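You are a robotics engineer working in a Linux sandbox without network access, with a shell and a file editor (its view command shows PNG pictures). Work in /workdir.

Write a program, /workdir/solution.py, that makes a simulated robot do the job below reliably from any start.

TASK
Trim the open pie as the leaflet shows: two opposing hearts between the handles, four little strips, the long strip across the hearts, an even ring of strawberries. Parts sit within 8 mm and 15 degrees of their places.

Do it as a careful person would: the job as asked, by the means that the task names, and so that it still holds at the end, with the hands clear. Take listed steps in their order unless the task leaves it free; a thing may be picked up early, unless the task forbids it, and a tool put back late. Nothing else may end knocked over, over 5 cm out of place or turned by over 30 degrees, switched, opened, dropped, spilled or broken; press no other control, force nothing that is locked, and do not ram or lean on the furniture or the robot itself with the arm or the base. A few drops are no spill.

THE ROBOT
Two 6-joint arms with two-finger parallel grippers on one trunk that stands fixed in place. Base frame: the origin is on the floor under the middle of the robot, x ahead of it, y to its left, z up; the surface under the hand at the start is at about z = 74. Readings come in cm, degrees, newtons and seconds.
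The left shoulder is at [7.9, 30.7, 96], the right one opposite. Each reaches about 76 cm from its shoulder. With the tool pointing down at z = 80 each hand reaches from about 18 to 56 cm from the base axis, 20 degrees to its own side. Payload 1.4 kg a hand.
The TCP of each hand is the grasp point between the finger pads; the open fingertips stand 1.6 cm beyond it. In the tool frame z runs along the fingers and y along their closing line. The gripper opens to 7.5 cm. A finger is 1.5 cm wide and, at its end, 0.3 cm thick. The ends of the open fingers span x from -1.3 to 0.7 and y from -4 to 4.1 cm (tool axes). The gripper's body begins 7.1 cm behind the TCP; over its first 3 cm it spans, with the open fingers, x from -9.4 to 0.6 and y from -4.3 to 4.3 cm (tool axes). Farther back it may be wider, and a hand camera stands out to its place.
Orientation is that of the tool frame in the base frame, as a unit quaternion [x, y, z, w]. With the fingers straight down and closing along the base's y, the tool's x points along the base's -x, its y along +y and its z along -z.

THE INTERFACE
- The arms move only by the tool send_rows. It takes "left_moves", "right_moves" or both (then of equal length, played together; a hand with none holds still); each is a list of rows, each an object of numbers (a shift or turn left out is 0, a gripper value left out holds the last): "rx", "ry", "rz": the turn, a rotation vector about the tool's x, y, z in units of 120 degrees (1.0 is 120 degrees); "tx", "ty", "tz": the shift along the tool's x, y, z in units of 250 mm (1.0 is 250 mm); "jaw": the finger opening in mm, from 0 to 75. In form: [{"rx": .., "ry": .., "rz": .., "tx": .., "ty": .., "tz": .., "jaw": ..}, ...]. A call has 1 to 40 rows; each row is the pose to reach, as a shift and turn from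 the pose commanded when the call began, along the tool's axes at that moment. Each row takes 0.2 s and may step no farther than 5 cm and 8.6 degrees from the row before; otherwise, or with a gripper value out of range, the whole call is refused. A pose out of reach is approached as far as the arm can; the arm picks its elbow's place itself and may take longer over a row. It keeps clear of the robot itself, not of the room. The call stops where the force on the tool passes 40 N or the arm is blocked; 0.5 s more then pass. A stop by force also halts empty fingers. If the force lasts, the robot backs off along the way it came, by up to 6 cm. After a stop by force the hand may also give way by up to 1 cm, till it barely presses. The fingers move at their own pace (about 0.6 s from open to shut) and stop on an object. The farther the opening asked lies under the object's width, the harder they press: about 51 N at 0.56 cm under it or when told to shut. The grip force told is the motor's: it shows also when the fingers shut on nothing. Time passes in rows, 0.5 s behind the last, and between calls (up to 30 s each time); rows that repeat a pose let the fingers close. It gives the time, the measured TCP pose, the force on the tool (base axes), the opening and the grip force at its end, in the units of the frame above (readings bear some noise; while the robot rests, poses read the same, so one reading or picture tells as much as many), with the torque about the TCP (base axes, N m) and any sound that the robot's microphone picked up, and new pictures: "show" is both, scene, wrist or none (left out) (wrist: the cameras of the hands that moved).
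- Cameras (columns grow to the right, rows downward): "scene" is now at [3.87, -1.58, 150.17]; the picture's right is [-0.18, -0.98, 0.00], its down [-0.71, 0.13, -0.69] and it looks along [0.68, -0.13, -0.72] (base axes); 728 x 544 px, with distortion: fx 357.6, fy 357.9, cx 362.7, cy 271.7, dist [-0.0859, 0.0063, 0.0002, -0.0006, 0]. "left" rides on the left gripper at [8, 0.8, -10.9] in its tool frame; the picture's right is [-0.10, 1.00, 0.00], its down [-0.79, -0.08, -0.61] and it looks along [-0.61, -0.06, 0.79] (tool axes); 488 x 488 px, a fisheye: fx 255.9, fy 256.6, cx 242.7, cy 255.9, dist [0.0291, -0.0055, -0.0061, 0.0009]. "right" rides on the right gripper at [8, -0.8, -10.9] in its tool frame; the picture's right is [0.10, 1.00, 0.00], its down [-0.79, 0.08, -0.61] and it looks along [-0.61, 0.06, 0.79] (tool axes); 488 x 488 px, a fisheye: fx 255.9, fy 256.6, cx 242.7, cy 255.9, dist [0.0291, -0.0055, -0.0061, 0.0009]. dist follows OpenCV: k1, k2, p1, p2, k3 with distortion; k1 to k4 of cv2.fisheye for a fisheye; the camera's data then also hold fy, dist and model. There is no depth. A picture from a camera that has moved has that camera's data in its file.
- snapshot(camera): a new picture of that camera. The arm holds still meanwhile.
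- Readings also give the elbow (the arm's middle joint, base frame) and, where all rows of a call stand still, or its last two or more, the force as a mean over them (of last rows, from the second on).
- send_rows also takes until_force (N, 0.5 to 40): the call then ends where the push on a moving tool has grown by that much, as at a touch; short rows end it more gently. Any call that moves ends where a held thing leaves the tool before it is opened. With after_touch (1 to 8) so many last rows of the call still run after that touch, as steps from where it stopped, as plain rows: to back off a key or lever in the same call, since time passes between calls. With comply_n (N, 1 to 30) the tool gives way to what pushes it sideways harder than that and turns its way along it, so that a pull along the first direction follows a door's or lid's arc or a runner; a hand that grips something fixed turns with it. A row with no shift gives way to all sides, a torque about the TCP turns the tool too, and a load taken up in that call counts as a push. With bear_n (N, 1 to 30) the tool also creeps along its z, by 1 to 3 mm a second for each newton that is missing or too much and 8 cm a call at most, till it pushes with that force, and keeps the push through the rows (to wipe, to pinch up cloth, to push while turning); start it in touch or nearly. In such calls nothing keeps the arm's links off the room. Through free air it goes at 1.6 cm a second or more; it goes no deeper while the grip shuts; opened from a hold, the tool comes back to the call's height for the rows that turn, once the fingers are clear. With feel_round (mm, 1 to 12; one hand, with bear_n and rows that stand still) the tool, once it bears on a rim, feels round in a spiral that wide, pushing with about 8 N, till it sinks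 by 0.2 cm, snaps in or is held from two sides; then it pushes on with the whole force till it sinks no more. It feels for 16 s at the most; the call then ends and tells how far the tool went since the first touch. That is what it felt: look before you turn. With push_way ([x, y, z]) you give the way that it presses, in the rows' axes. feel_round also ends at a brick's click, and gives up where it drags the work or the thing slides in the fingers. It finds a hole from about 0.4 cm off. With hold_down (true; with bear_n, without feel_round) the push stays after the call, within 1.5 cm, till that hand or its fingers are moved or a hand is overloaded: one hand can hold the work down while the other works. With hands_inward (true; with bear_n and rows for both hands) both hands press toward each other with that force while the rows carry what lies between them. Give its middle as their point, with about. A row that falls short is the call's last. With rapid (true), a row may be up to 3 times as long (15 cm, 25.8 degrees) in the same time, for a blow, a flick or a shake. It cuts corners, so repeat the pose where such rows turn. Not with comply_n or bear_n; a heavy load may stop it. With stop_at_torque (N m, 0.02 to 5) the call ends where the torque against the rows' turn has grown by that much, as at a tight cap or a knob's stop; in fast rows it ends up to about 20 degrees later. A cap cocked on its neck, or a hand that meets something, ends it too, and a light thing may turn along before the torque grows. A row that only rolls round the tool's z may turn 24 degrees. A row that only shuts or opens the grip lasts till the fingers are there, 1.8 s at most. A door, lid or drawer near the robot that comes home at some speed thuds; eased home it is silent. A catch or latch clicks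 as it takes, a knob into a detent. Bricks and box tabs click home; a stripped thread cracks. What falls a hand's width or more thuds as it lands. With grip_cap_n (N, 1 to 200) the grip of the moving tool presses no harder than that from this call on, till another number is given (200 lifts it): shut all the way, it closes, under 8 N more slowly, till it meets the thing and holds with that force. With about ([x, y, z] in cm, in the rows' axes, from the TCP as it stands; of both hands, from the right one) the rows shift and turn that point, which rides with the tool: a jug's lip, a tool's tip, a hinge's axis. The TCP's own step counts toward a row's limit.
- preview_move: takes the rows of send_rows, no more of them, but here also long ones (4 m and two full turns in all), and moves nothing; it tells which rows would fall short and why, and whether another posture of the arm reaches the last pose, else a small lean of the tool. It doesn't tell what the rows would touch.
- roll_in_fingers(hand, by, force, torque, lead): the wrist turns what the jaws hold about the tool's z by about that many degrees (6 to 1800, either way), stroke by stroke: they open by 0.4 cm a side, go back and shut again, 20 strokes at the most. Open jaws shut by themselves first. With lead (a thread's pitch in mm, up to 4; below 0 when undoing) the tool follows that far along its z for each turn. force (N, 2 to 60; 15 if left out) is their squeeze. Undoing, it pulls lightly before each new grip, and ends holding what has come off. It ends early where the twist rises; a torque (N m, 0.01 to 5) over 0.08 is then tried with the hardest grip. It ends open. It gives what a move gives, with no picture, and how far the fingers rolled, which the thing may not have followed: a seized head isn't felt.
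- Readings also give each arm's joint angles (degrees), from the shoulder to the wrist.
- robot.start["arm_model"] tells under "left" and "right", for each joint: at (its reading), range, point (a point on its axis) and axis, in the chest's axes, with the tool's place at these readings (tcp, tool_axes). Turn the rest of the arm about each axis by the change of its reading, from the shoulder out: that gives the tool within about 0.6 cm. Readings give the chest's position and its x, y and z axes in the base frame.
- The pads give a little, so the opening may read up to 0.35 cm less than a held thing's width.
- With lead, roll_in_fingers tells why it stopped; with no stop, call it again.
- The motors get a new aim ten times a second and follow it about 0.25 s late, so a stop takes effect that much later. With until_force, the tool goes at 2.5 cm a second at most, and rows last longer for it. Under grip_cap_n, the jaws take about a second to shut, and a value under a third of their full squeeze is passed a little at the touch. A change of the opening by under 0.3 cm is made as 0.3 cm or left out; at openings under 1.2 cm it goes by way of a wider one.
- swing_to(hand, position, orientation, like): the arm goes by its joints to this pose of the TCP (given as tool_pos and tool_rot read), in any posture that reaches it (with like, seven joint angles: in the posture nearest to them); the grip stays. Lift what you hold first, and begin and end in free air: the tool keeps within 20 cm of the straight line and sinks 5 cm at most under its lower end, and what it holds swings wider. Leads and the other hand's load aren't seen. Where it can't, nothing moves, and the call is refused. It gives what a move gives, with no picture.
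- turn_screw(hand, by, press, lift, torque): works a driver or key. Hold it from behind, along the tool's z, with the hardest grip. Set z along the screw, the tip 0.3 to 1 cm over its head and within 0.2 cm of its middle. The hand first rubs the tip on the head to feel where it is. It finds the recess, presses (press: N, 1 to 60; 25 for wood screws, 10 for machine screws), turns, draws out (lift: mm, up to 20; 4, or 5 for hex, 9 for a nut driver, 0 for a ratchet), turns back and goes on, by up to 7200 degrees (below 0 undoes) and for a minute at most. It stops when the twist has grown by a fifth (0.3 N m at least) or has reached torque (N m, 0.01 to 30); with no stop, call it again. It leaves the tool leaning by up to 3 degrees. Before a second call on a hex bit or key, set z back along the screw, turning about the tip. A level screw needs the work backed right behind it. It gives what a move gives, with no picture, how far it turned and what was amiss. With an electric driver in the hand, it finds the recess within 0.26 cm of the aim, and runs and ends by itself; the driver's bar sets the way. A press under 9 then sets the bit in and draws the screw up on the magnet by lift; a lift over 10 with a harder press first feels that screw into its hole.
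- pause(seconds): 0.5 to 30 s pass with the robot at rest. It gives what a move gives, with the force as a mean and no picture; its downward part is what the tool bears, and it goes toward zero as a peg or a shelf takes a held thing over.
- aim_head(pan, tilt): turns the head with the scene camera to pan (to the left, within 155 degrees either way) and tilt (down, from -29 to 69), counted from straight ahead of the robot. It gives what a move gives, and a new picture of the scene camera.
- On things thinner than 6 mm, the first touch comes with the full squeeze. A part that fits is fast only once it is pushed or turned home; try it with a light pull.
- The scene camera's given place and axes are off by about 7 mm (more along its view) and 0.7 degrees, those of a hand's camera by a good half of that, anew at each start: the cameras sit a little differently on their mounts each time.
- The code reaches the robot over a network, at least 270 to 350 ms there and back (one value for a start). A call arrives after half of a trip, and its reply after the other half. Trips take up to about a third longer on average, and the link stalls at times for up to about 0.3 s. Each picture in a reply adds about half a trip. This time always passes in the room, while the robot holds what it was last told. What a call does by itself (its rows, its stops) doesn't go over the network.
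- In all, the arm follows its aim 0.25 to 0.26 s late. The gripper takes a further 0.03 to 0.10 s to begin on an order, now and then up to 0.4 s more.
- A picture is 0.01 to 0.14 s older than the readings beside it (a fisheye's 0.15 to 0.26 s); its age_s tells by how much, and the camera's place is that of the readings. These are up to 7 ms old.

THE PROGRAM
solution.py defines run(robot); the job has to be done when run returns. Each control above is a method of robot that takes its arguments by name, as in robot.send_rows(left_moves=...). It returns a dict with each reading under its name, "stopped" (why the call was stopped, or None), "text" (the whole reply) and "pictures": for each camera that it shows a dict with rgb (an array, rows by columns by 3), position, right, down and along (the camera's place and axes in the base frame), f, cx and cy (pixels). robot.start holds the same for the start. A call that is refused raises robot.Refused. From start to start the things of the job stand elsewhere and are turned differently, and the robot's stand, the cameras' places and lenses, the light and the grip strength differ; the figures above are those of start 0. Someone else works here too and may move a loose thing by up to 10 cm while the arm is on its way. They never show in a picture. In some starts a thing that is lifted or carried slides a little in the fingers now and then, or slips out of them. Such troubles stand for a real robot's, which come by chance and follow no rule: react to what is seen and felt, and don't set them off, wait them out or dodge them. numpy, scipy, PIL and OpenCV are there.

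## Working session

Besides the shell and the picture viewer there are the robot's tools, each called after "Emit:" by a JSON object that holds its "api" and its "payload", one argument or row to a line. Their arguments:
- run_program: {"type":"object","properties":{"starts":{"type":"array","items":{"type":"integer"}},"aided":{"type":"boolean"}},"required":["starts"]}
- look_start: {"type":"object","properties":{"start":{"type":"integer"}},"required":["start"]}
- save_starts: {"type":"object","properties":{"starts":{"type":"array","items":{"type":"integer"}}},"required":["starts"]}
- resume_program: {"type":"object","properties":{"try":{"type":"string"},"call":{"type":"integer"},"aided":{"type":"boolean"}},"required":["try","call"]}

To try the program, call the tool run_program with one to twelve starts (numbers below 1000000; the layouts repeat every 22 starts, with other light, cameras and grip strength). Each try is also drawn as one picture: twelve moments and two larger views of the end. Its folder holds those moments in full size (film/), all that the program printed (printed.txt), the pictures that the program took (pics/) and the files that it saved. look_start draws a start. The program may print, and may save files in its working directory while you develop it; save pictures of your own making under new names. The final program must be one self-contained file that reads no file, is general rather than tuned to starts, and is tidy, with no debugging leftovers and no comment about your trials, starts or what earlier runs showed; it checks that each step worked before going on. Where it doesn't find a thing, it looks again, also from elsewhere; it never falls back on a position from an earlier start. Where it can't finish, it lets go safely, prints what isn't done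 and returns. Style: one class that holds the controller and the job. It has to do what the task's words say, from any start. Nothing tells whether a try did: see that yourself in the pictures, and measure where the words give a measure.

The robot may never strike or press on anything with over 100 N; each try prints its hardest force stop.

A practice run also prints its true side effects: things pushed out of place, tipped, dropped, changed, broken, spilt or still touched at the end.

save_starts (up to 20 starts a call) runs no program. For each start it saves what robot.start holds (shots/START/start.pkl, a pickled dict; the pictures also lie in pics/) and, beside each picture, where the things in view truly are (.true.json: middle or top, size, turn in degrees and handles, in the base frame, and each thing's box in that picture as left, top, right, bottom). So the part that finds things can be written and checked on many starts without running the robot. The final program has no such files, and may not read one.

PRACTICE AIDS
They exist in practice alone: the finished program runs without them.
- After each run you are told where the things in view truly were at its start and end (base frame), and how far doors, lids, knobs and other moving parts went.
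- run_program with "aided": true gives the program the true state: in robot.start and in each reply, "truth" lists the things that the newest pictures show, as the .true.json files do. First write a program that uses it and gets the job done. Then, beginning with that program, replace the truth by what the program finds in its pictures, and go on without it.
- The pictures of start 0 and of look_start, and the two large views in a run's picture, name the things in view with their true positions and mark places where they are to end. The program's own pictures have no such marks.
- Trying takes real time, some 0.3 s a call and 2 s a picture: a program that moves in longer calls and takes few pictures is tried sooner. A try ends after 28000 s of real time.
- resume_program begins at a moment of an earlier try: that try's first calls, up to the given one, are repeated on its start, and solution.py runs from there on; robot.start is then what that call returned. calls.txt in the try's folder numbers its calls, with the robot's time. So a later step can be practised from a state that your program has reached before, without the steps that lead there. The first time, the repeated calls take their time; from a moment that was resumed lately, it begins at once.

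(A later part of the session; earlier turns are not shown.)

View /workdir/runs/056_start219/film.png

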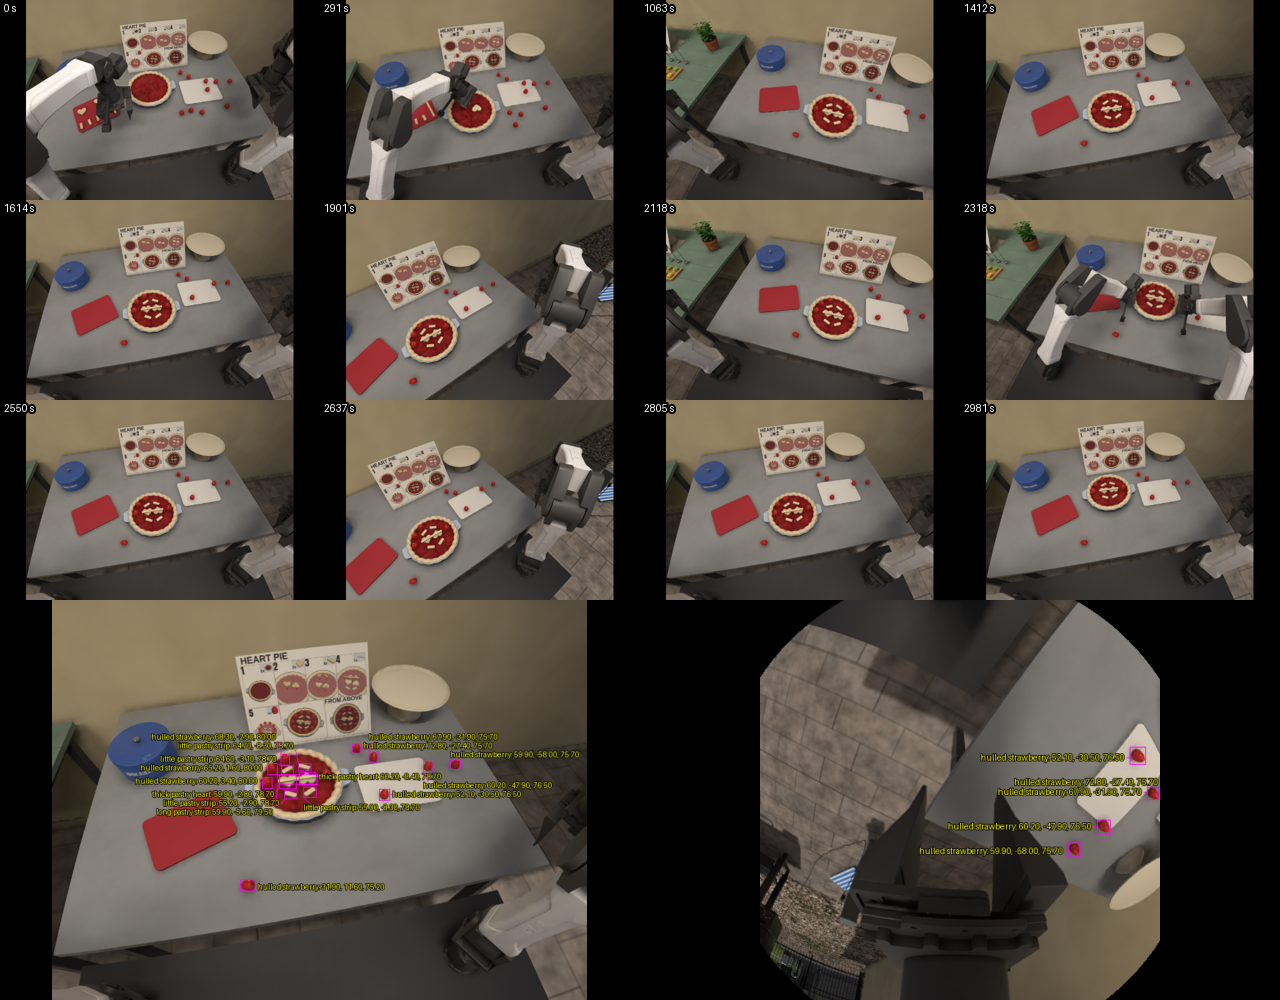

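```bash
cd /workdir && cat src/p2_see.py
```

```text
class PieTrimmer:
    def __init__(self, robot):
        self.robot, self.reading = robot, robot.start
        self.state, self.spread = np.zeros(0), np.zeros((0, 0))
        self.head = self.allot(HEAD_SPREAD)
        self.arms = {hand: self.new_arm(hand) for hand in HANDS}
        self.pie = self.new_thing("pie")
        self.parts = [self.new_thing(kind) for kind, *_ in DESIGN]
        self.tint, self.looks, self.home = {}, 0, None
        self.ground = np.full(MAP_SHAPE, TABLE, np.float32)
        self.table, self.clutter = np.ones(MAP_SHAPE, bool), np.zeros(MAP_SHAPE, bool)
        self.reserved, self.red_board = np.zeros(MAP_SHAPE, bool), np.zeros(MAP_SHAPE, np.uint8)

    # ---- What is known: the filter's state ----

    def allot(self, spread):
        slots = np.arange(len(spread)) + len(self.state)
        self.state = np.r_[self.state, np.zeros(len(spread))]
        self.spread = np.pad(self.spread, (0, len(spread)))
        self.spread[slots, slots] = np.square(spread)
        return slots

    def new_arm(self, hand):
        q = self.joints(hand)
        mount = inverse(shift(arm_base(hand)) @ forward(q)) @ self.told_pose(self.reading["pictures"][hand])
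        arm = Record(slots=self.allot(ARM_SPREAD), mount=mount, last_look=q, lean=0.0, command=q, in_step=False,
                     lag=FRICTION_LAG.copy(), sag=np.zeros(6), parked=False, held=None)
        self.state[arm.slots[SLACK]] = BACKLASH
        return arm

    def new_thing(self, kind):
        return Record(kind=kind, slots=self.allot(np.zeros(6)), origin=None, hand=None, seen=-1, lost=True,
                      sought=False, place=None, setbacks=0, doubts=0, patience=0, unlikely=0.0)

    def joints(self, hand):
        angles, side = self.reading[hand + "_joint angles"], SIDE[hand]
        return np.array([-side * angles[0], angles[1], angles[3] - ELBOW_KINK, angles[4] + ELBOW_KINK,
                         -side * (angles[5] - 90), -side * angles[6]])

    def jaw(self, hand):
        return self.reading[hand + "_gripper_width"]

    def arm_errors(self, hand, state):
        """Where the arm's base truly is, and by how much its joints truly differ from their readings."""
        arm = self.arms[hand]
        errors = state[..., arm.slots]
        offset = errors[..., OFFSET] + errors[..., LOCAL]
        offset[..., 0] -= errors[..., SLACK] * arm.lean
        return shift(arm_base(hand)) @ rigid(errors[..., STAND]), offset

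    def tool_pose(self, hand, q=None, state=None):
        base, offset = self.arm_errors(hand, self.state if state is None else state)
        return base @ forward((self.joints(hand) if q is None else q) + offset)

    def joints_for(self, hand, pose):
        base, offset = self.arm_errors(hand, self.state)
        return backward(inverse(base) @ pose) - offset

    @staticmethod
    def told_pose(picture):
        pose = shift(picture["position"])
        left, _, right = np.linalg.svd(np.transpose([picture[axis] for axis in ("right", "down", "along")]))
        pose[:3, :3] = left @ right
        return pose

    def camera_pose(self, view, state=None):
        state = self.state if state is None else state
        if view.camera == "scene":
            return self.told_pose(view.lens) @ rigid(state[..., self.head])
        arm = self.arms[view.camera]
        return self.tool_pose(view.camera, state=state) @ arm.mount @ rigid(state[..., arm.slots[MOUNT]])

    def local_pose(self, thing, state=None):
        """A thing's pose in the room, or in the hand that holds it."""
        if thing.kind == "fingers":
            return thing.origin
        error = rigid((self.state if state is None else state)[..., thing.slots])
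        pose = error @ thing.origin
        pose[..., :3, 3] = error[..., :3, 3] + thing.origin[:3, 3]
        return pose

    def pose(self, thing, state=None):
        pose = self.local_pose(thing, state)
        return self.tool_pose(thing.hand, state=state) @ pose if thing.hand else pose

    def position(self, thing):
        return self.pose(thing)[:3, 3]

    def corners(self, thing):
        return apply(self.pose(thing), SHAPES[thing.kind])

    def suppose(self, thing, pose, spread, hand=None):
        """Forget where the thing was, and take it to be about here."""
        thing.origin, thing.hand = pose, hand
        self.state[thing.slots] = self.spread[thing.slots] = self.spread[:, thing.slots] = 0
        self.spread[thing.slots, thing.slots] = np.square(spread)

    def suppose_resting(self, thing, spot, yaw, lying=False, spread=(1.5, 30.0)):
        floor, doubt = self.floor_under(thing, spot)
        pose = resting_pose(thing.kind, spot, floor, yaw, LYING_TILT * lying)
        rock = 0.02 if thing is self.pie else 0.3 + 10 * doubt
        spin = 0.0 if thing.kind == "berry" and not lying else spread[1]
        self.suppose(thing, pose, [spread[0], spread[0], doubt, rock, rock, spin])

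    def floor_under(self, thing, spot):
        """The height of what a thing at this spot rests on, and how sure that is."""
        if thing is self.pie:
            return TABLE, 0.02
        if self.on_pie(spot):
            under = [other for other in self.resting() if other is not thing and other.kind == "heart"
                     and thing.kind == "long strip" and length(self.position(other)[:2] - spot[:2]) < 5]
            return FILLING + PASTRY_THICKNESS * bool(under), 0.08
        around = self.ground[cells(spot[:2] + circle(1.5, 8))]
        if np.ptp(around) == 0:
            return float(around[0]), 0.04
        return (TABLE + BOARD) / 2, 0.4

    def on_pie(self, spot, radius=12.0):
        return self.pie.origin is not None and length(spot[:2] - self.position(self.pie)[:2]) < radius

    def resting(self):
        return [part for part in self.parts if part.origin is not None and not part.hand]

    def is_lying(self, thing):
        return thing.kind == "berry" and self.pose(thing)[Z, Z] < 0.8

    def yaw(self, thing, pose=None):
        pose = self.pose(thing) if pose is None else pose
        return bearing(pose[:3, Z] if thing.kind == "berry" and pose[Z, Z] < 0.8 else pose[:3, X])

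    # ---- Seeing ----

    def make_view(self, camera, picture):
        """Turn a picture into colour fields, and mark what the hand itself hides."""
        view = Record(camera=camera, lens=picture)
        image = cv2.GaussianBlur(np.asarray(picture["rgb"], np.float32), (0, 0), 0.8)
        view.hidden = np.ones(image.shape[:2], np.uint8)
        view.hidden[4:-4, 4:-4] = 0
        if camera != "scene":
            rows, columns = np.indices(view.hidden.shape)
            view.hidden[np.hypot(columns - picture["cx"], rows - picture["cy"]) > 1.08 * picture["f"]] = 1
        if camera not in self.tint:
            pixels = self.pixels(view, np.c_[(*combinations(np.arange(28, 76), np.arange(-70, 40)),
                                              np.full(48 * 110, TABLE))])
            colours = sample(image, pixels)[:, 0]
            grey = colours[(colours.min(1) > 50) & (np.ptp(colours, axis=1) < 0.22 * colours.max(1))]
            self.tint[camera] = np.median(grey / grey.mean(1, keepdims=True), 0) if len(grey) else np.ones(3)
        view.image = image / self.tint[camera].astype(np.float32)
        red, green, blue = np.moveaxis(view.image, -1, 0)
        redness = (red - green) / (red + green + 8)
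        cream = np.clip(((green - blue) / (green + blue + 30) - 0.2 * np.maximum(redness, 0)) / 0.085, 0, 1)
        depth = np.maximum((red - blue) / (red + blue + 8), 0.45)
        ripe = 1.15 * np.log(np.maximum(red - green, 17) + 10) + 2.35 * depth - 4.85
        view.fields = {
            "red": np.clip(redness / 0.45, 0, 1),
            "ripe": cv2.morphologyEx(ripe, cv2.MORPH_CLOSE, disc(2)),  # tells a berry from the filling
            "filling": np.clip((redness - 0.12) / 0.4, 0, 1),
            "cream": cream,
            "pale": np.clip((0.38 - redness) / 0.3, 0, 1),
            "blue": np.clip((blue - red) / (blue + red + 20) / 0.065, 0, 1),
            "dark": -np.log(red + 12) / 0.7,
        }
        return view

    def pixels(self, view, points):
        return project(view.lens, apply(inverse(self.camera_pose(view)), points))

    def hide_hand(self, view):
        jaw, tool = self.jaw(view.camera), self.tool_pose(view.camera)
        for solid in (*fingers(FINGER_END, jaw), *fingers(FINGER_ROOT, jaw), PALM, MOTOR):
            fill_hull(view.hidden, self.pixels(view, apply(tool, solid)), 1, rim=3)

    def silhouettes(self, view, things, rim):
        mask = np.zeros_like(view.hidden)
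        into_camera = inverse(self.camera_pose(view))
        for thing in things:
            points = apply(into_camera @ self.pose(thing), SHAPES[thing.kind])
            if unit(points.mean(0))[Z] > 0.1:
                fill_hull(mask, project(view.lens, points), 1, rim)
        return mask

    def crust_mask(self, view):
        mask, pie = self.silhouettes(view, [self.pie], 1), self.pose(self.pie)
        filling = filling_outline((inverse(pie) @ self.camera_pose(view))[:3, 3])[0] * [0.97, 0.97, 1]
        fill_hull(mask, self.pixels(view, apply(pie, filling)), 0)
        return mask

    def edges_of(self, view, thing, eye):
        """The outlines of a thing that can be followed: points, normals, colour fields and model error."""
        if thing.kind == "pie":
            return [(*filling_outline(eye), ["filling"], 0.08), (*handles_outline(eye), ["blue"], 0.06)]
        if thing.kind == "fingers":
            pairs = [outline(finger, eye, 70) for finger in fingers(FINGER_END, self.jaw(view.camera))]
            return [(points[points[:, Z] > -0.5], normals[points[:, Z] > -0.5], ["dark"], 0.03)
                    for points, normals in pairs]
        points, normals = outline(self.arms[thing.hand].held.shape if thing.hand else SHAPES[thing.kind], eye, 40)
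        real = (thing.kind != "heart") | (abs(points[:, X]) > 0.9) | (points[:, Y] < 0)
        if thing.kind == "berry":
            return [(points, normals, *((["ripe"], 0.12) if self.is_on_pie(thing) else (["red", "ripe"], 0.035)))]
        return [(points[real], normals[real], ["pale", "cream"], 0.035)]

    def fit(self, view, thing):
        """Pull a thing's outline onto the edges in a view. Gives the filter's update and how well it fits."""
        camera_slots = self.head if view.camera == "scene" else self.arms[view.camera].slots
        slots = thing.slots if thing.hand and thing.kind != "fingers" else np.r_[camera_slots, thing.slots]
        prior = self.spread[np.ix_(slots, slots)]
        nudges = np.zeros((len(slots) + 1, len(self.state)))
        nudges[np.arange(len(slots)) + 1, slots] = 1e-3
        others = [other for other in self.parts if other is not thing and not other.lost]
        covered = self.silhouettes(view, others, 2) | view.hidden
        if thing.kind in PINCHES and not self.pie.lost:
            covered |= self.crust_mask(view)
        behind_pie = covered | self.silhouettes(view, [self.pie] * (thing is not self.pie and not self.pie.lost), 2)
        change, reach, focal = np.zeros(len(slots)), None, view.lens["f"]
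        result = Record(shown=0.0, misfit=1.0, surprise=0.0, gain=None)
        for rounds_left in range(12, 0, -1):
            states = self.state + nudges
            states[:, slots] += change
            poses = self.pose(thing, states)
            relative = inverse(self.camera_pose(view, states)) @ poses
            if unit(relative[0, :3, 3])[Z] < 0.2:
                return result
            found, total, shown = [], 0, 0
            for points, normals, fields, error in self.edges_of(view, thing, inverse(relative[0])[:3, 3]):
                if not len(points):
                    continue
                seen_at = apply(relative, points)
                normals = normals @ relative[0, :3, :3].T
                pixels = project(view.lens, seen_at[0])
                across = unit(project(view.lens, seen_at[0] + 0.01 * normals) - pixels)
                scale = focal / length(seen_at[0])
                slope = 1e3 * np.einsum("nkj,kj->kn", seen_at[1:] - seen_at[0], normals) * scale[:, None]
                if reach is None:
                    reach = np.clip(2 + 2.5 * np.sqrt(np.sum(slope @ prior * slope, 1).mean()), 4, 70)
                offset, good = find_edges([view.fields[name] for name in fields], pixels, across, reach)
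                low = apply(poses[0], points)[:, Z] < FILLING - 0.5
                free = [np.where(low, sample(behind_pie, at, 1)[:, 0], sample(covered, at, 1)[:, 0]) == 0
                        for at in (pixels, pixels + offset[:, None] * across)]
                total, shown = total + len(points), shown + free[0].sum()
                miss = np.sum(rays(view.lens, pixels + offset[:, None] * across) * normals, 1) * focal
                found.append(np.c_[miss, np.hypot(0.3, error * scale), slope][good & free[0] & free[1]])
            found = np.vstack(found)
            result.shown = shown / total
            if len(found) < 8:
                return Record(shown=result.shown, misfit=1.0, surprise=0.0, gain=None)
            miss, noise, slope = found[:, 0], found[:, 1], found[:, 2:]
            weight = 1 / (1 + (miss / np.maximum(reach / 2, 2 * noise)) ** 2) ** 2 / noise ** 2
            weight *= min(1.0, (30 if thing is self.pie else 12) / shown)
            weights = np.diag(weight) - np.outer(weight, weight) / (weight.sum() + 4.0)
            information = slope.T @ weights @ slope
            solver = np.linalg.inv(np.eye(len(slots)) + information @ prior)
            gain = solver @ slope.T @ weights @ (miss + slope @ change)
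            step, change = slope @ (prior @ gain - change), prior @ gain
            if reach <= 3 and (abs(step).max() < 0.3 or rounds_left == 1):
                break
            reach = max(3.0, min(0.65 * reach, 3.0 * 1.6 ** (rounds_left - 3)))
        miss = miss - step
        miss -= np.clip(np.median(miss), -1, 1)
        result.misfit = (np.minimum((miss / (3 * noise)) ** 2, 1).sum() + shown - len(miss)) / shown
        result.surprise, result.slots = gain @ prior @ gain, slots
        result.gain, result.shrink = gain, solver @ information
        return result

    def accept(self, thing, fit):
        link = self.spread[:, fit.slots]
        self.state += link @ fit.gain
        self.spread -= link @ fit.shrink @ link.T
        self.spread = (self.spread + self.spread.T) / 2
        thing.seen, thing.lost, thing.sought, thing.doubts = self.looks, False, False, 0

    def try_guess(self, view, thing, guess):
        self.suppose_resting(thing, *guess, spread=(2.0, 12.0) if thing is self.pie else (0.6, 25.0))
        return self.fit(view, thing)

    def best_guess(self, view, thing, spot, stances=None):
        """The resting pose (spot, yaw, lying) near a spot in which a thing fits a view best, and its misfit."""
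        if thing.kind == "berry":
            in_ring = self.on_pie(spot) and any(length(self.goals(index)[0, :2, 3] - spot[:2]) < 0.9 for index in RING)
            guesses = [(spot, yaw, lying) for lying in stances or (False, True)[:2 - in_ring]
                       for yaw in range(0, 360, 45 if lying else 360)]
        else:
            count = {"heart": 10, "little strip": 5, "long strip": 12, "pie": 12}[thing.kind]
            guesses = [(spot, yaw, False) for yaw in np.arange(count) * SYMMETRY[thing.kind] / count]
        before, scores = (self.state.copy(), self.spread.copy(), thing.origin), []
        for guess in guesses:
            fit = self.try_guess(view, thing, guess)
            scores.append(fit.misfit + 0.04 * guess[2] + (fit.shown < 0.45))
        self.state, self.spread, thing.origin = before
        return Record(guess=guesses[np.argmin(scores)], misfit=min(scores))

    def adopt(self, view, thing, guess):
        before = None if thing.origin is None else self.pose(thing)
        thing.unlikely *= before is not None and self.is_lying(thing) == guess[2]
        fit = self.try_guess(view, thing, guess)
        if fit.gain is not None:
            self.accept(thing, fit)
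        if thing is self.pie and before is not None:
            self.take_along(before)

    def take_along(self, before):
        """The pie has moved from this pose, and with it all that lies on it: the parts now share its error."""
        after = min(alike("pie", self.pose(self.pie)), key=lambda pose: -pose[:3, X] @ before[:3, X])
        self.pie.origin = self.pie.origin @ inverse(self.pose(self.pie)) @ after
        for part in self.resting():
            if length(self.position(part)[:2] - before[:2, 3]) < 12.0:
                self.suppose(part, after @ inverse(before) @ self.pose(part), RIDING)
                lever, link = np.radians(self.position(part) - after[:3, 3]), np.eye(6)
                link[:3, 3:] = np.cross(np.eye(3), lever).T
                self.spread[part.slots] += link @ self.spread[self.pie.slots]
                self.spread[:, part.slots] += self.spread[:, self.pie.slots] @ link.T

    def follow(self, view, thing):
        """Check a thing at the place where it is believed to be.

        A part on the pie is given one more chance, and more are given to one that was given up too soon before.
        """
        fit = self.fit(view, thing)
        good = fit.shown > 0.3 and fit.misfit < 0.45 and fit.surprise < 25
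        eye = self.camera_pose(view)[:3, 3]
        distance = length(self.position(thing) - eye)
        near = distance < 36 and (eye[Z] - FILLING > 0.42 * distance or not self.is_on_pie(thing))
        settled = thing is not self.pie and self.is_on_pie(thing) and not thing.lost
        clear = near or view.camera == "scene" and not (settled and thing.kind == "berry")
        gone = clear and fit.shown > 0.6 and (fit.misfit > 0.6 or fit.surprise > 25)
        thing.doubts += gone
        if near and thing.kind == "berry" and self.is_on_pie(thing) and fit.shown > 0.6:
            guess = self.other_stance(view, thing)
            if guess:
                return self.adopt(view, thing, guess)
        vague = not good or thing.kind == "berry" and fit.misfit > 0.12
        if near and thing is not self.pie and fit.shown > 0.6 and (thing.doubts > 1 if settled else vague):
            best = self.best_guess(view, thing, self.position(thing))
            if best.misfit < (0.6 * fit.misfit if good else 0.3) and not self.is_taken(thing, best.guess[0]):
                return self.adopt(view, thing, best.guess)
        if good:
            thing.patience += 2 * (thing.lost and thing.doubts > 0 and not self.is_on_pie(thing))
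            self.accept(thing, fit)
        elif gone and thing.doubts > settled + thing.patience:
            thing.lost = True

    def other_stance(self, view, berry):
        """A berry shows poorly against the filling, so it takes several views to tell that it has fallen over,
        or that it stands after all. Once they do, this gives its pose."""
        lying, spot = self.is_lying(berry), self.position(berry)
        same, other = (self.best_guess(view, berry, spot, [stance]) for stance in (lying, not lying))
        berry.unlikely = max(berry.unlikely + np.log((same.misfit + 0.02) / (other.misfit + 0.02)) - 0.1, 0.0)
        return other.guess if berry.unlikely > 2.0 and other.misfit < 0.35 else None

    def follow_held(self, view, hand):
        """See how the thing sits in the fingers; it may have slid."""
        held = self.arms[hand].held
        for spread, misfit in ((SEATED, 0.25), (SLID, 0.3)):
            self.suppose(held.thing, held.seat, spread, hand)
            fit = self.fit(view, held.thing)
            if fit.misfit < misfit and fit.surprise < 12:
                self.accept(held.thing, fit)
                held.seat = self.local_pose(held.thing) if spread is SLID else held.seat
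                return
        self.suppose(held.thing, held.seat, SEATED, hand)

    def is_taken(self, thing, spot):
        return any(other is not thing and other.kind == thing.kind and not other.lost
                   and length(self.position(other)[:2] - spot[:2]) < 1.5 for other in self.resting())

    def candidates(self, view, kind):
        """Spots where a patch of the kind's colour and size shows that no known thing accounts for."""
        known = [thing for thing in self.parts if not thing.lost and kind != "pie"]
        mask = view.fields["red" if kind in ("berry", "pie") else "cream"] > 0.55
        if kind == "berry" and not self.pie.lost:
            filling = mask & (self.silhouettes(view, [self.pie], 2) > 0)
            fallen = any(part.lost and part.origin is not None and part.kind == kind for part in self.parts)
            level = np.median(view.fields["ripe"][filling]) + 0.6 if fallen and filling.any() else np.inf
            mask &= ~filling | (view.fields["ripe"] > level)
        mask &= (view.hidden == 0) & (self.silhouettes(view, known, 2) == 0)
        mask = cv2.morphologyEx(mask.astype(np.uint8), cv2.MORPH_OPEN, disc(1))
        mask = cv2.morphologyEx(mask, cv2.MORPH_CLOSE, disc(1))
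        count, labels, stats, middles = cv2.connectedComponentsWithStats(mask)
        least, most = {"heart": (7, 26), "little strip": (2, 9), "long strip": (6, 22),
                       "berry": (2.5, 24), "pie": (100, 480)}[kind]
        camera, spots = self.camera_pose(view), []
        for label in np.flatnonzero(stats[1:, cv2.CC_STAT_AREA] > 15) + 1:
            pixels = middles[label][None]
            if kind == "berry":
                depth = ndimage.gaussian_filter(ndimage.distance_transform_edt(labels == label), 1.0)
                tops = (depth == ndimage.maximum_filter(depth, 5)) & (depth > 0.7 * depth.max())
                pixels = np.argwhere(tops)[:4, ::-1]
            for ray in rays(view.lens, pixels) @ camera[:3, :3].T:
                if ray[Z] > -0.2:
                    continue
                upper, lower = (camera[:3, 3] + ray * (height - camera[Z, 3]) / ray[Z]
                                for height in (FILLING + 0.4, BOARD + (0.9 if kind == "berry" else 0.4)))
                spot = upper if kind == "pie" or self.on_pie(upper) else lower
                area = stats[label, cv2.CC_STAT_AREA] * (length(spot - camera[:3, 3]) / view.lens["f"]) ** 2
                by_table = self.table[cells(spot[:2] + circle(8.0))].any()
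                in_clutter = self.clutter[cells(spot[:2] + circle(1.5))].all()
                on_crust = kind in PINCHES and self.on_pie(spot) and not self.on_pie(spot, 10.0)
                if least < area < most and by_table and not (in_clutter or on_crust) and min(self.reaches(spot)) < 81:
                    spots.append(spot)
        return spots

    def discover(self, view, kind):
        """Give the lost things of a kind the unexplained patches that fit best."""
        lost = [thing for thing in (self.pie, *self.parts) if thing.kind == kind and thing.lost and not thing.hand]
        finds = [self.best_guess(view, lost[0], spot) for spot in (self.candidates(view, kind) if lost else [])]
        for find in sorted(finds, key=lambda find: find.misfit):
            spot = find.guess[0]
            lost.sort(key=lambda thing: 15 if thing.origin is None else length(self.position(thing) - spot))
            if lost and find.misfit < 0.35 and not self.is_taken(lost[0], spot):
                self.adopt(view, lost.pop(0), find.guess)

    def study(self, view):
        """Bring everything that is known up to date with a view."""
        self.looks += 1
        if view.camera != "scene":
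            arm, q = self.arms[view.camera], self.joints(view.camera)
            kept, slots = 0.93 * np.exp(-length(q - arm.last_look) / 50), arm.slots[LOCAL]
            arm.last_look = q
            self.state[slots] *= kept
            self.spread[slots] *= kept
            self.spread[:, slots] *= kept
            self.spread[slots, slots] += (1 - kept ** 2) * LOCAL_SPREAD ** 2
            if not arm.held:
                tips = Record(kind="fingers", slots=np.zeros(0, int), origin=np.eye(4), hand=view.camera)
                fit = self.fit(view, tips)
                if fit.misfit < 0.4:
                    self.accept(tips, fit)
            self.hide_hand(view)
            if arm.held:
                self.follow_held(view, view.camera)
        # The crust's crimps repeat, and the handles that settle the pie's turn show best from the head.
        if self.pie.origin is not None and not (self.pie.lost and view.camera == "scene"):
            self.follow(view, self.pie)
        if view.camera == "scene" or self.pie.sought:
            self.discover(view, "pie")
        middle = self.camera_pose(view)[:3, 3]
        for thing in sorted(self.resting(), key=lambda part: length(self.position(part) - middle)):
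            self.follow(view, thing)
        for kind in ("long strip", "heart", "little strip", "berry"):
            self.discover(view, kind)

    def map_table(self, view):
        """Map the table's top, the two boards on it, and whatever else stands there."""
        rows, columns = np.indices(MAP_SHAPE).reshape(2, -1)
        points = np.c_[np.c_[rows, columns] * CELL + MAP_CORNER, np.full(len(rows), BOARD)]
        pixels = self.pixels(view, points).reshape(MAP_SHAPE + (2,))
        image = np.log(cv2.GaussianBlur(view.image, (0, 0), 1.2) + 10)
        rough = np.hypot(cv2.Sobel(image, -1, 1, 0), cv2.Sobel(image, -1, 0, 1)).max(2) / 8
        plain = (rough < 0.022) & (np.ptp(image, axis=2) < 0.17) & (view.hidden == 0)
        plain, colours = sample(plain.astype(np.uint8), pixels), sample(image, pixels)
        bare, reds = patches_of(plain, 1.5), patches_of(sample(view.fields["red"], pixels) > 0.6, 3.0)
        if not bare or not reds:
            raise Trouble("the table with the pie was not found")
        colours, (rows, columns) = colours - colours[bare[0]].mean(0), np.nonzero(bare[0])
        accounted = np.any([patch for patch in bare if np.median(colours[patch, 1]) > -0.45
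                            and rows.mean() <= np.nonzero(patch)[0].mean()
                            and columns.min() - 10 / CELL < np.nonzero(patch)[1].mean() < columns.max() + 10 / CELL],
                           0).astype(np.uint8)
        table = np.zeros_like(accounted)
        fill_hull(table, np.argwhere(accounted)[:, ::-1], 1)
        fill_hull(accounted, np.argwhere(reds[0])[:, ::-1], 1, rim=int(6 / CELL))
        self.table, self.ground[:], self.red_board[:] = table > 0, TABLE, 0
        for field in (image.min(2) / 0.2, view.fields["red"] / 0.4):
            corners = find_board(sample(field, pixels))
            fill_hull(self.ground, corners, BOARD)
            fill_hull(accounted, corners, 1, rim=int(3 / CELL))
        fill_hull(self.red_board, corners, 1)
        like_table = (colours[..., 1] > -0.3) & (colours[..., 1] < 0.15) & (np.ptp(colours, axis=2) < 0.09)
        gaps = opened((plain > 0) & like_table, 1.0)
        self.clutter = opened(self.table & ~gaps & (accounted == 0), 5.5)

    def unclutter(self, parts):
        """Where a part stands, nothing else does: what is mapped right around it is its own image, or shadow."""
        clutter = self.clutter.astype(np.uint8)
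        for part in parts:
            if not part.lost:
                draw(clutter, self.position(part)[:2] + circle(4.0), 0)
        self.clutter = opened(clutter, 5.5)
```

```bash
cd /workdir && cat runs/056_start219/pics/329_right.json | head -c 900; echo; python - <<'EOF'
import cv2,glob,numpy as np
d='runs/056_start219/pics/'
names=['317_right','322_right','323_right','325_right','329_right','330_right','370_right','372_right','377_right','378_right','379_right','380_right','406_right','412_right','413_right','414_right','415_right','429_right','435_right','436_right']
T=[]
for n in names:
    t=cv2.resize(cv2.imread(d+n+'.png')[40:400,64:424],(360,360)); cv2.putText(t,n,(5,20),0,0.6,(0,255,255),2); T.append(t)
cv2.imwrite('tmp/v.png',np.vstack([np.hstack(T[i:i+5]) for i in range(0,20,5)]))
EOF
```

```text
{"position": [41.68, -15.49, 95.22], "right": [-0.3939, 0.9189, -0.0195], "down": [0.4844, 0.2256, 0.8452], "along": [0.7812, 0.3235, -0.534], "f": 255.9, "cx": 242.7, "cy": 255.9, "fy": 256.6, "dist": [0.0291, -0.0055, -0.0061, 0.0009], "model": "fisheye", "age_s": 0.205}
```

View /workdir/tmp/v.png

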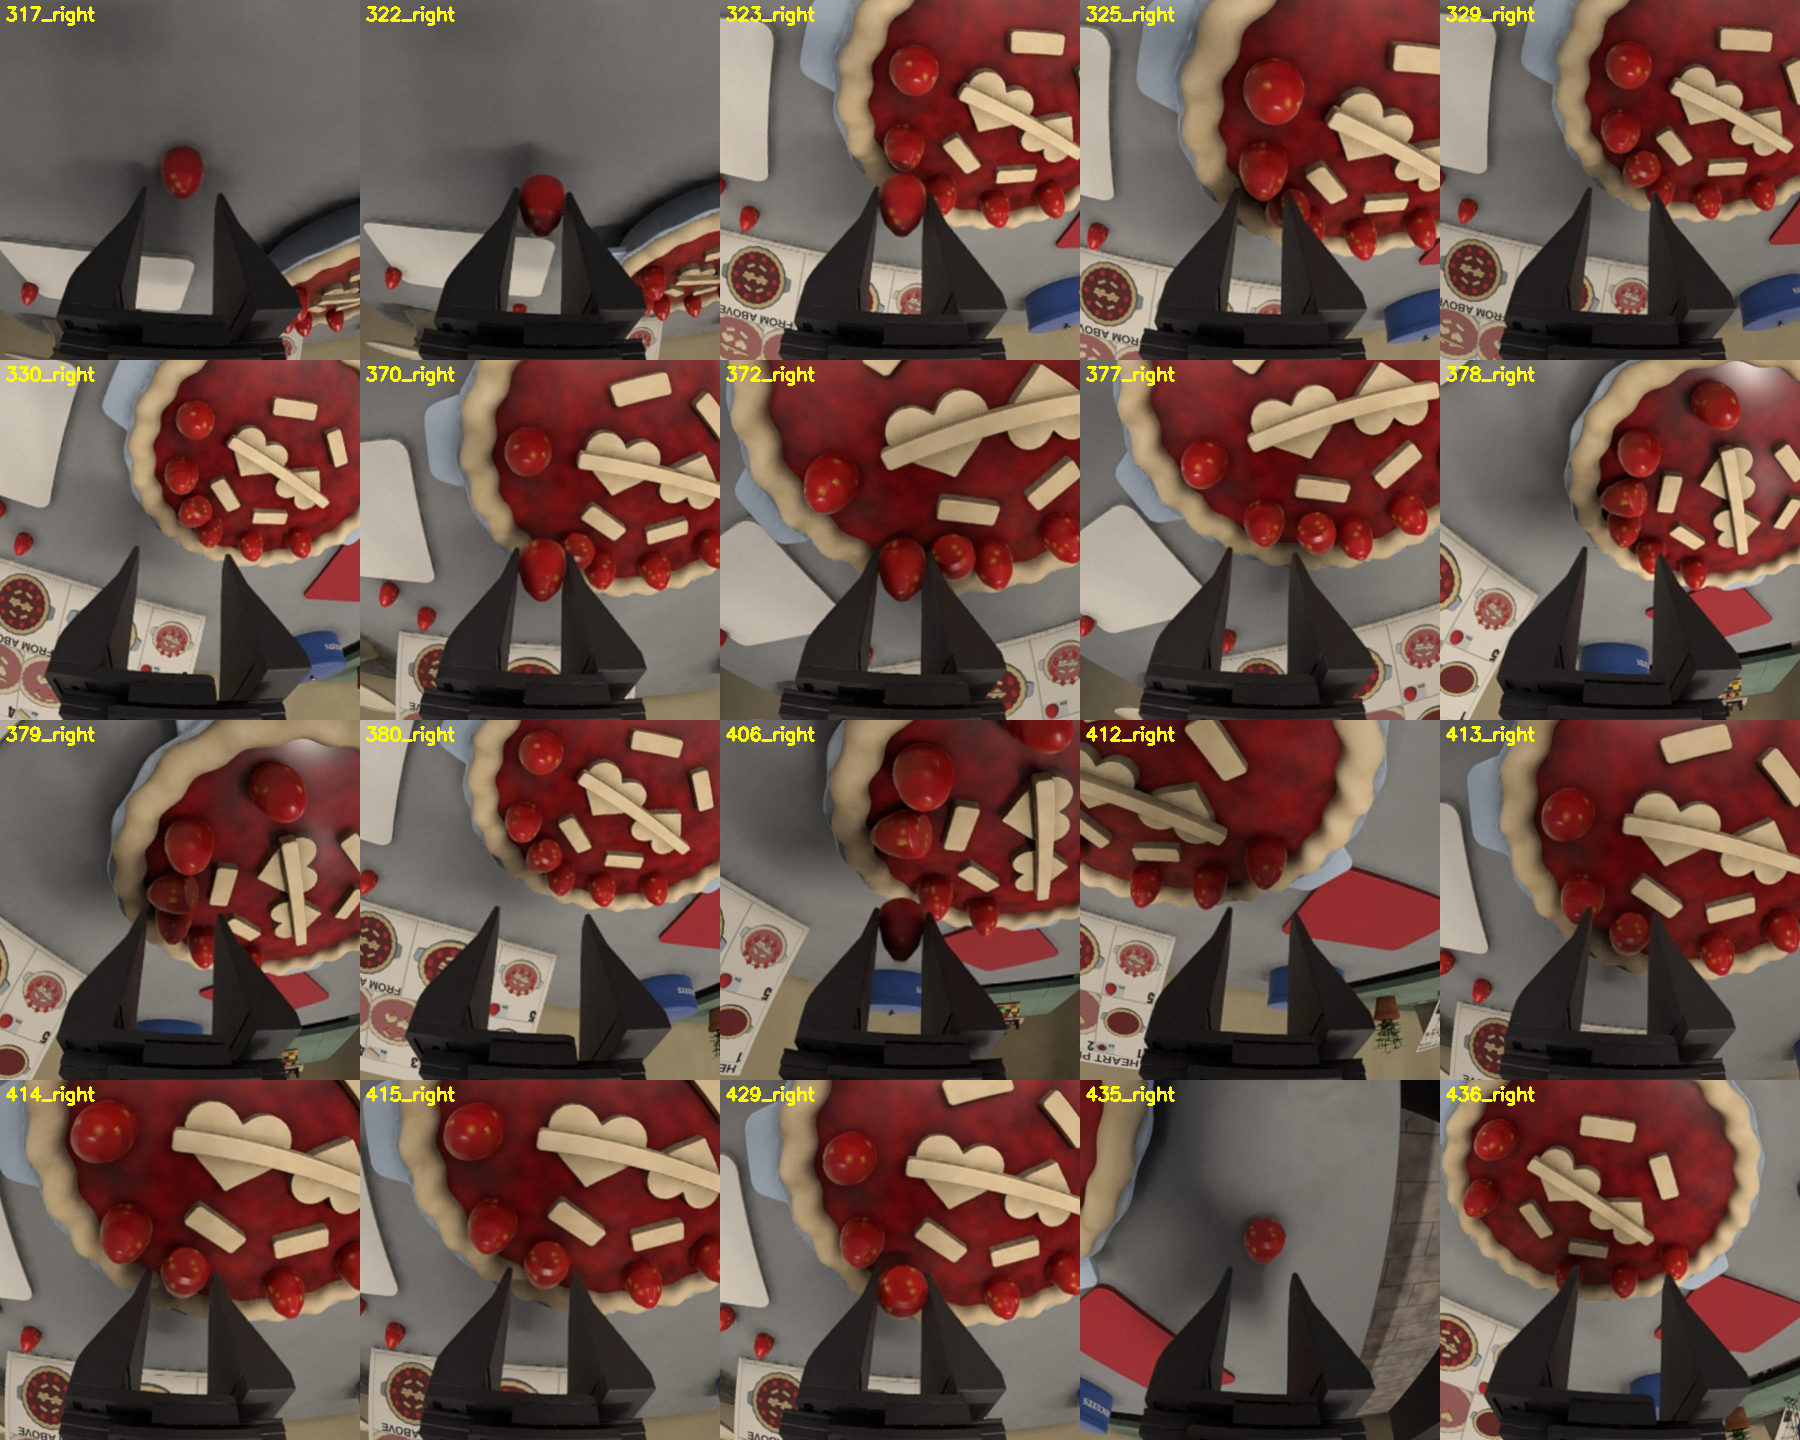

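```bash
cd /workdir && python - <<'EOF'
import cv2,glob,numpy as np
d='runs/056_start219/pics/'
names=['430_right','431_right','436_right','437_right','438_right','463_right','464_right','470_right','471_right','472_right','473_right','476_right','477_right','478_right','480_right']
T=[]
for n in names:
    t=cv2.resize(cv2.imread(d+n+'.png')[20:420,44:444],(360,360)); cv2.putText(t,n,(5,20),0,0.6,(0,255,255),2); T.append(t)
cv2.imwrite('tmp/v.png',np.vstack([np.hstack(T[i:i+5]) for i in range(0,15,5)]))
EOF
sed -n 416,458p runs/056_start219/calls.txt | awk '{printf "%s:%s:%s ", $1,$2,substr($4,1,4)}'; echo; cat src/p4_plan.py | sed -n 1,137p | grep -n "def " ; cat dev/off.py | head -60
```

```text
416:1158.2:paus 417:1159.5:paus 418:1162.2:send 419:1166.7:send 420:1169.4:send 421:1171.8:send 422:1173.9:send 423:1175.4:send 424:1178.1:send 425:1182.4:send 426:1186.1:send 427:1189.8:send 428:1194.2:send 429:1198.3:send 430:1199.9:aim_ 431:1201.8:aim_ 432:1204.0:aim_ 433:1208.6:send 434:1213.1:send 435:1218.5:send 436:1224.3:send 437:1227.6:send 438:1231.8:send 439:1235.3:send 440:1239.7:send 441:1243.0:send 442:1247.7:send 443:1252.0:send 444:1257.5:send 445:1260.8:send 446:1265.1:send 447:1268.6:send 448:1274.2:send 449:1278.3:send 450:1282.6:send 451:1285.7:send 452:1291.8:send 453:1296.0:send 454:1300.3:send 455:1304.8:send 456:1308.9:send 457:1310.6:aim_ 458:1312.5:aim_ 
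4:    def heights(self, without=(), only=None, margins=MARGINS):
17:    def awkwardness(self, hand, tools):
29:    def pose_costs(self, hand, tools, jaw, maps):
43:    def hold_costs(self, hand, holds, poses, maps):
47:    def free_spots(self, thing, lean):
62:    def spot_costs(self, thing, spots):
68:    def plan(self, thing, goals, relay=False, holds=None):
97:    def best_move(self, things, goals_of):
107:    def plan_stroke(self, berry):
125:    def move_aside(self, things):
import sys,pickle,time,json,glob,os; sys.path.insert(0,'/workdir/dev')
import lib
exec(''.join(open(f).read() for f in sorted(glob.glob('/workdir/src/p?_*.py')))+'\nVERBOSE,STOP=False,""\n'+open('/workdir/dev/devlog.py').read())
def overlay(c,view,k=2,gain=1.25):
    im=cv2.resize(np.ascontiguousarray(view.lens['rgb']),None,fx=k,fy=k,interpolation=cv2.INTER_CUBIC).astype(float)*gain
    im[cv2.resize(view.hidden,None,fx=k,fy=k,interpolation=0)>0]+=[0,0,40]
    cam=c.camera_pose(view); L=[t for t in (c.pie,*c.parts) if t.origin is not None]
    if view.camera!='scene': L.append(Record(kind='fingers',origin=np.eye(4),hand=view.camera,seen=c.looks,lost=False))
    for t in L:
        rel=inverse(cam)@c.pose(t)
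        if unit(rel[:3,3])[2]<.2: continue
        col=(0,255,0) if t.seen==c.looks else (255,0,255) if t.lost else (255,255,0)
        if t.kind=='berry' and c.is_lying(t) and t.seen==c.looks: col=(0,255,255)
        for P,N,*_ in c.edges_of(view,t,inverse(rel)[:3,3]):
            for u,v in (project(view.lens,apply(rel,P))+.5)*k:
                if 0<=u<im.shape[1]-1 and 0<=v<im.shape[0]-1: im[int(v):int(v)+1+(k>1),int(u):int(u)+1+(k>1)]=col
    return im if view.camera=='scene' else im[::-1,::-1]
def mapim(c):
    im=np.zeros(MAP_SHAPE+(3,)); im[c.table]=110; im[c.ground>74.1]=(200,200,120); im[c.clutter]=(60,60,200)
    for t in (c.pie,*c.parts):
        if t.origin is not None: draw(im,apply(c.pose(t),SHAPES[t.kind]),(255,0,255) if t.lost else (0,255,255) if t.kind=='berry' and c.is_lying(t) else (200,0,0) if t.kind in('berry','pie') else (255,255,255))
    return im[::-1,::-1]
def unplain(x,memo):
    if isinstance(x,dict):
        if '__rec__' in x:
            if x['__rec__'] not in memo: memo[x['__rec__']]=Record(**{k:unplain(v,memo) for k,v in x.items() if k!='__rec__'})
            return memo[x['__rec__']]
        return {k:unplain(v,memo) for k,v in x.items()}
    if isinstance(x,list): return [unplain(v,memo) for v in x]
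    return x
def restore(path,cls=None):
    d=unplain(pickle.load(open(path,'rb')),{}); c=object.__new__(cls or PieTrimmer); c.__dict__.update(d)
    M=[cv2.imdecode(m,0)>0 for m in d['maps']]; g,c.table,c.clutter,c.reserved=M[:4]; c.red_board=(M[4] if len(M)>4 else 0*g).astype(np.uint8); c.ground=np.where(g,BOARD,TABLE).astype(np.float32)
    for t in (c.pie,*c.parts): t.__dict__.setdefault('doubts',0); t.__dict__.setdefault('patience',0); t.__dict__.setdefault('unlikely',0.0); t.__dict__.setdefault('sought',False)
    return c
def rundir(tag):
    return sorted(glob.glob('/workdir/runs/'+(tag if '_' in tag else '*_start'+tag)))[-1]
def step(tag,n,cam='*',cls=None):
    "controller before the study of call n, and its view"
    d=rundir(tag); f=glob.glob('%s/s%03d_%s.pkl'%(d,n,cam))[0]; cam=f.split('_')[-1][:-4]; c=restore(f,cls); p=c.reading['pictures'][cam]
    best=None
    for g in glob.glob('%s/pics/*_%s.json'%(d,cam)):
        j=json.load(open(g)); e=length(np.array(j['position'])-p['position'])+length(np.array(j['along'])-p['along'])+abs(j['age_s']-p['age_s'])
        if best is None or e<best[0]: best=e,g
    p['rgb']=cv2.imread(best[1][:-4]+'png')[:,:,::-1].copy()
    return c,c.make_view(cam,p)
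def looks(tag): return [(int(os.path.basename(f)[1:].split('_')[0]),f.split('_')[-1][:-4]) for f in sorted(glob.glob(rundir(tag)+'/s[0-9]*.pkl'),key=lambda f:int(os.path.basename(f)[1:].split('_')[0]))]
def grid(ims,w):
    h=max(i.shape[0] for i in ims); v=max(i.shape[1] for i in ims); ims=[np.pad(i,((0,h-i.shape[0]),(0,v-i.shape[1]),(0,0))) for i in ims]; ims+=[0*ims[0]]*(-len(ims)%w)
    return np.vstack([np.hstack(ims[i:i+w]) for i in range(0,len(ims),w)])
```

View /workdir/tmp/v.png

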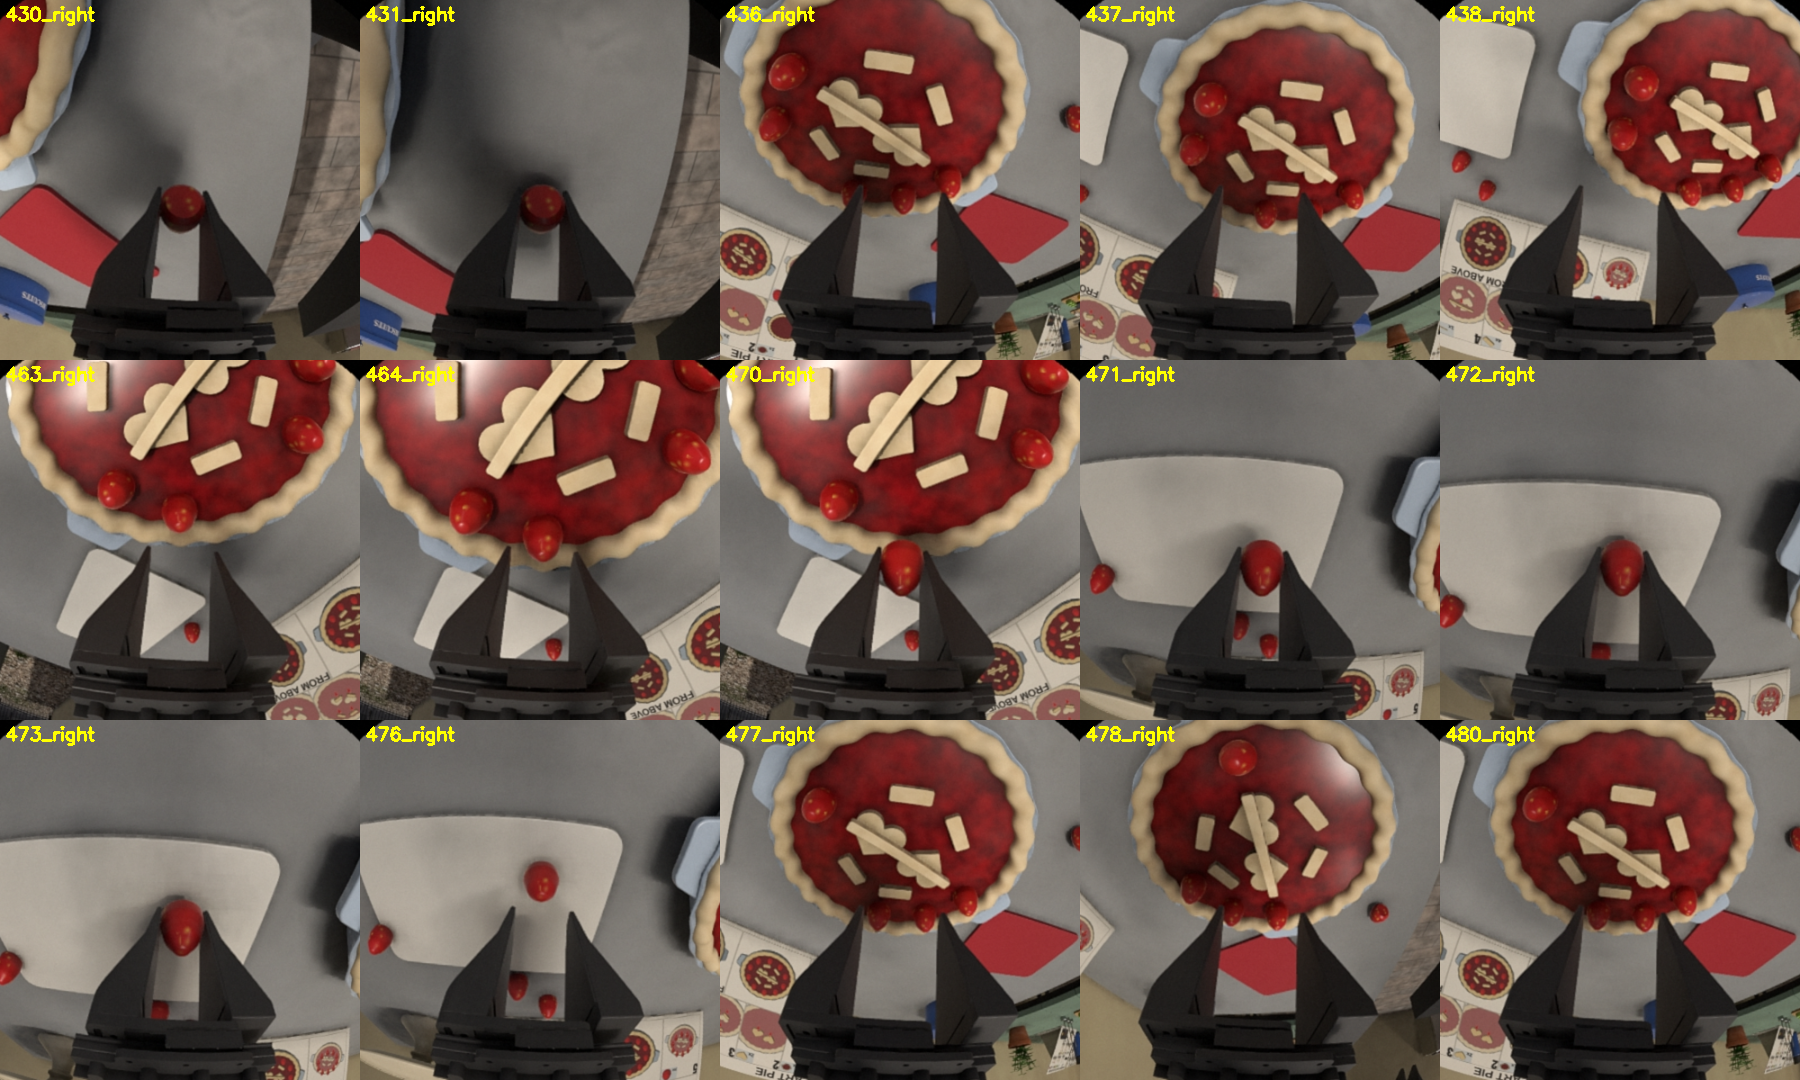

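```bash
cd /workdir && for f in runs/04[3-9]_start*/log.txt; do awk -v f=$f '/PUT long_strip/{p=1} p&&/look/&&/-(long_strip|heart|little_strip)/{print substr(f,6,13), $0}' $f | sed 's/cam \[[^]]*\]//' | cut -c1-150; done | head -30; cat src/p4_plan.py | sed -n 1,16p; cat dev/xtopple.py; ls runs/049_start152/*.pkl | wc -l
```

```text
044_start8/lo 158 432.3    look right pick 0.6s  seen 0  -heart1

    # ---- Planning ----

    def heights(self, without=(), only=None, margins=MARGINS):
        """Maps of how high things stand, each grown by one of the margins."""
        heights = np.where(self.clutter, np.float32(CLUTTER), self.ground) if only is None else 0 * self.ground
        if only is None and self.pie.origin is not None:
            pie = self.pose(self.pie)
            for shape, top in ((HANDLE_SHAPES[0], HANDLE), (HANDLE_SHAPES[1], HANDLE), (SHAPES["pie"], CRUST),
                               (revolved([(0.0, 11.4)], 48), CRUST - 0.4), (revolved([(0.0, 11.0)], 48), FILLING)):
                draw(heights, apply(pie, shape), top)
        parts = [part for part in (self.resting() if only is None else only) if part not in without and not part.lost]
        for points in sorted(map(self.corners, parts), key=lambda points: points[:, Z].max()):
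            draw(heights, points, points[:, Z].max())
        return [cv2.dilate(heights, disc(margin / CELL)) for margin in margins]


_put = Dev.put


def topple_put(self, hand, goal):
    held = self.arms[hand].held
    t = held.thing
    count = sum(p.kind == 'berry' and p.place is not None for p in self.parts)
    self.toppled = getattr(self, 'toppled', [])
    if t.kind == 'berry' and self.on_pie(goal[:3, 3]) and count in (2, 5, 8, 9) and count not in self.toppled:
        self.toppled.append(count)
        rng = np.random.default_rng(self.n)
        yaw, spin = combinations(np.arange(0, 360, 30.), np.arange(0, 360, 15.))
        G = resting_pose('berry', goal[:2, 3], FILLING, yaw, 48.0) @ turn(Z, spin)
        costs = self.pose_costs(hand, G @ held.hold.tool, held.hold.jaw, self.heights()) + 4 * rng.random(len(G))
        if np.isfinite(costs.min()):
            self.say('TOPPLE', self.name(t), yaw[np.argmin(costs)])
            self.fake = goal[:3, 3]
            try:
                return _put(self, hand, G[np.argmin(costs)])
            finally:
                self.fake = None
    return _put(self, hand, goal)


_let_go = Dev.let_go


def fake_let_go(self, hand, **o):
    t = self.arms[hand].held.thing
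    _let_go(self, hand, **o)
    if not o and self.fake is not None:
        self.suppose_resting(t, self.fake, 0.0, False, (0.3, 5.0))


Dev.put, Dev.let_go, Dev.fake = topple_put, fake_let_go, None
SEARCHES = 14
189
```

Emit:
{"api": "save_starts", "payload": {
  "starts": [219]
}}

```text
shots/219: start.pkl, pics/000_scene.true.json, pics/000_right.true.json, pics/000_left.true.json
```

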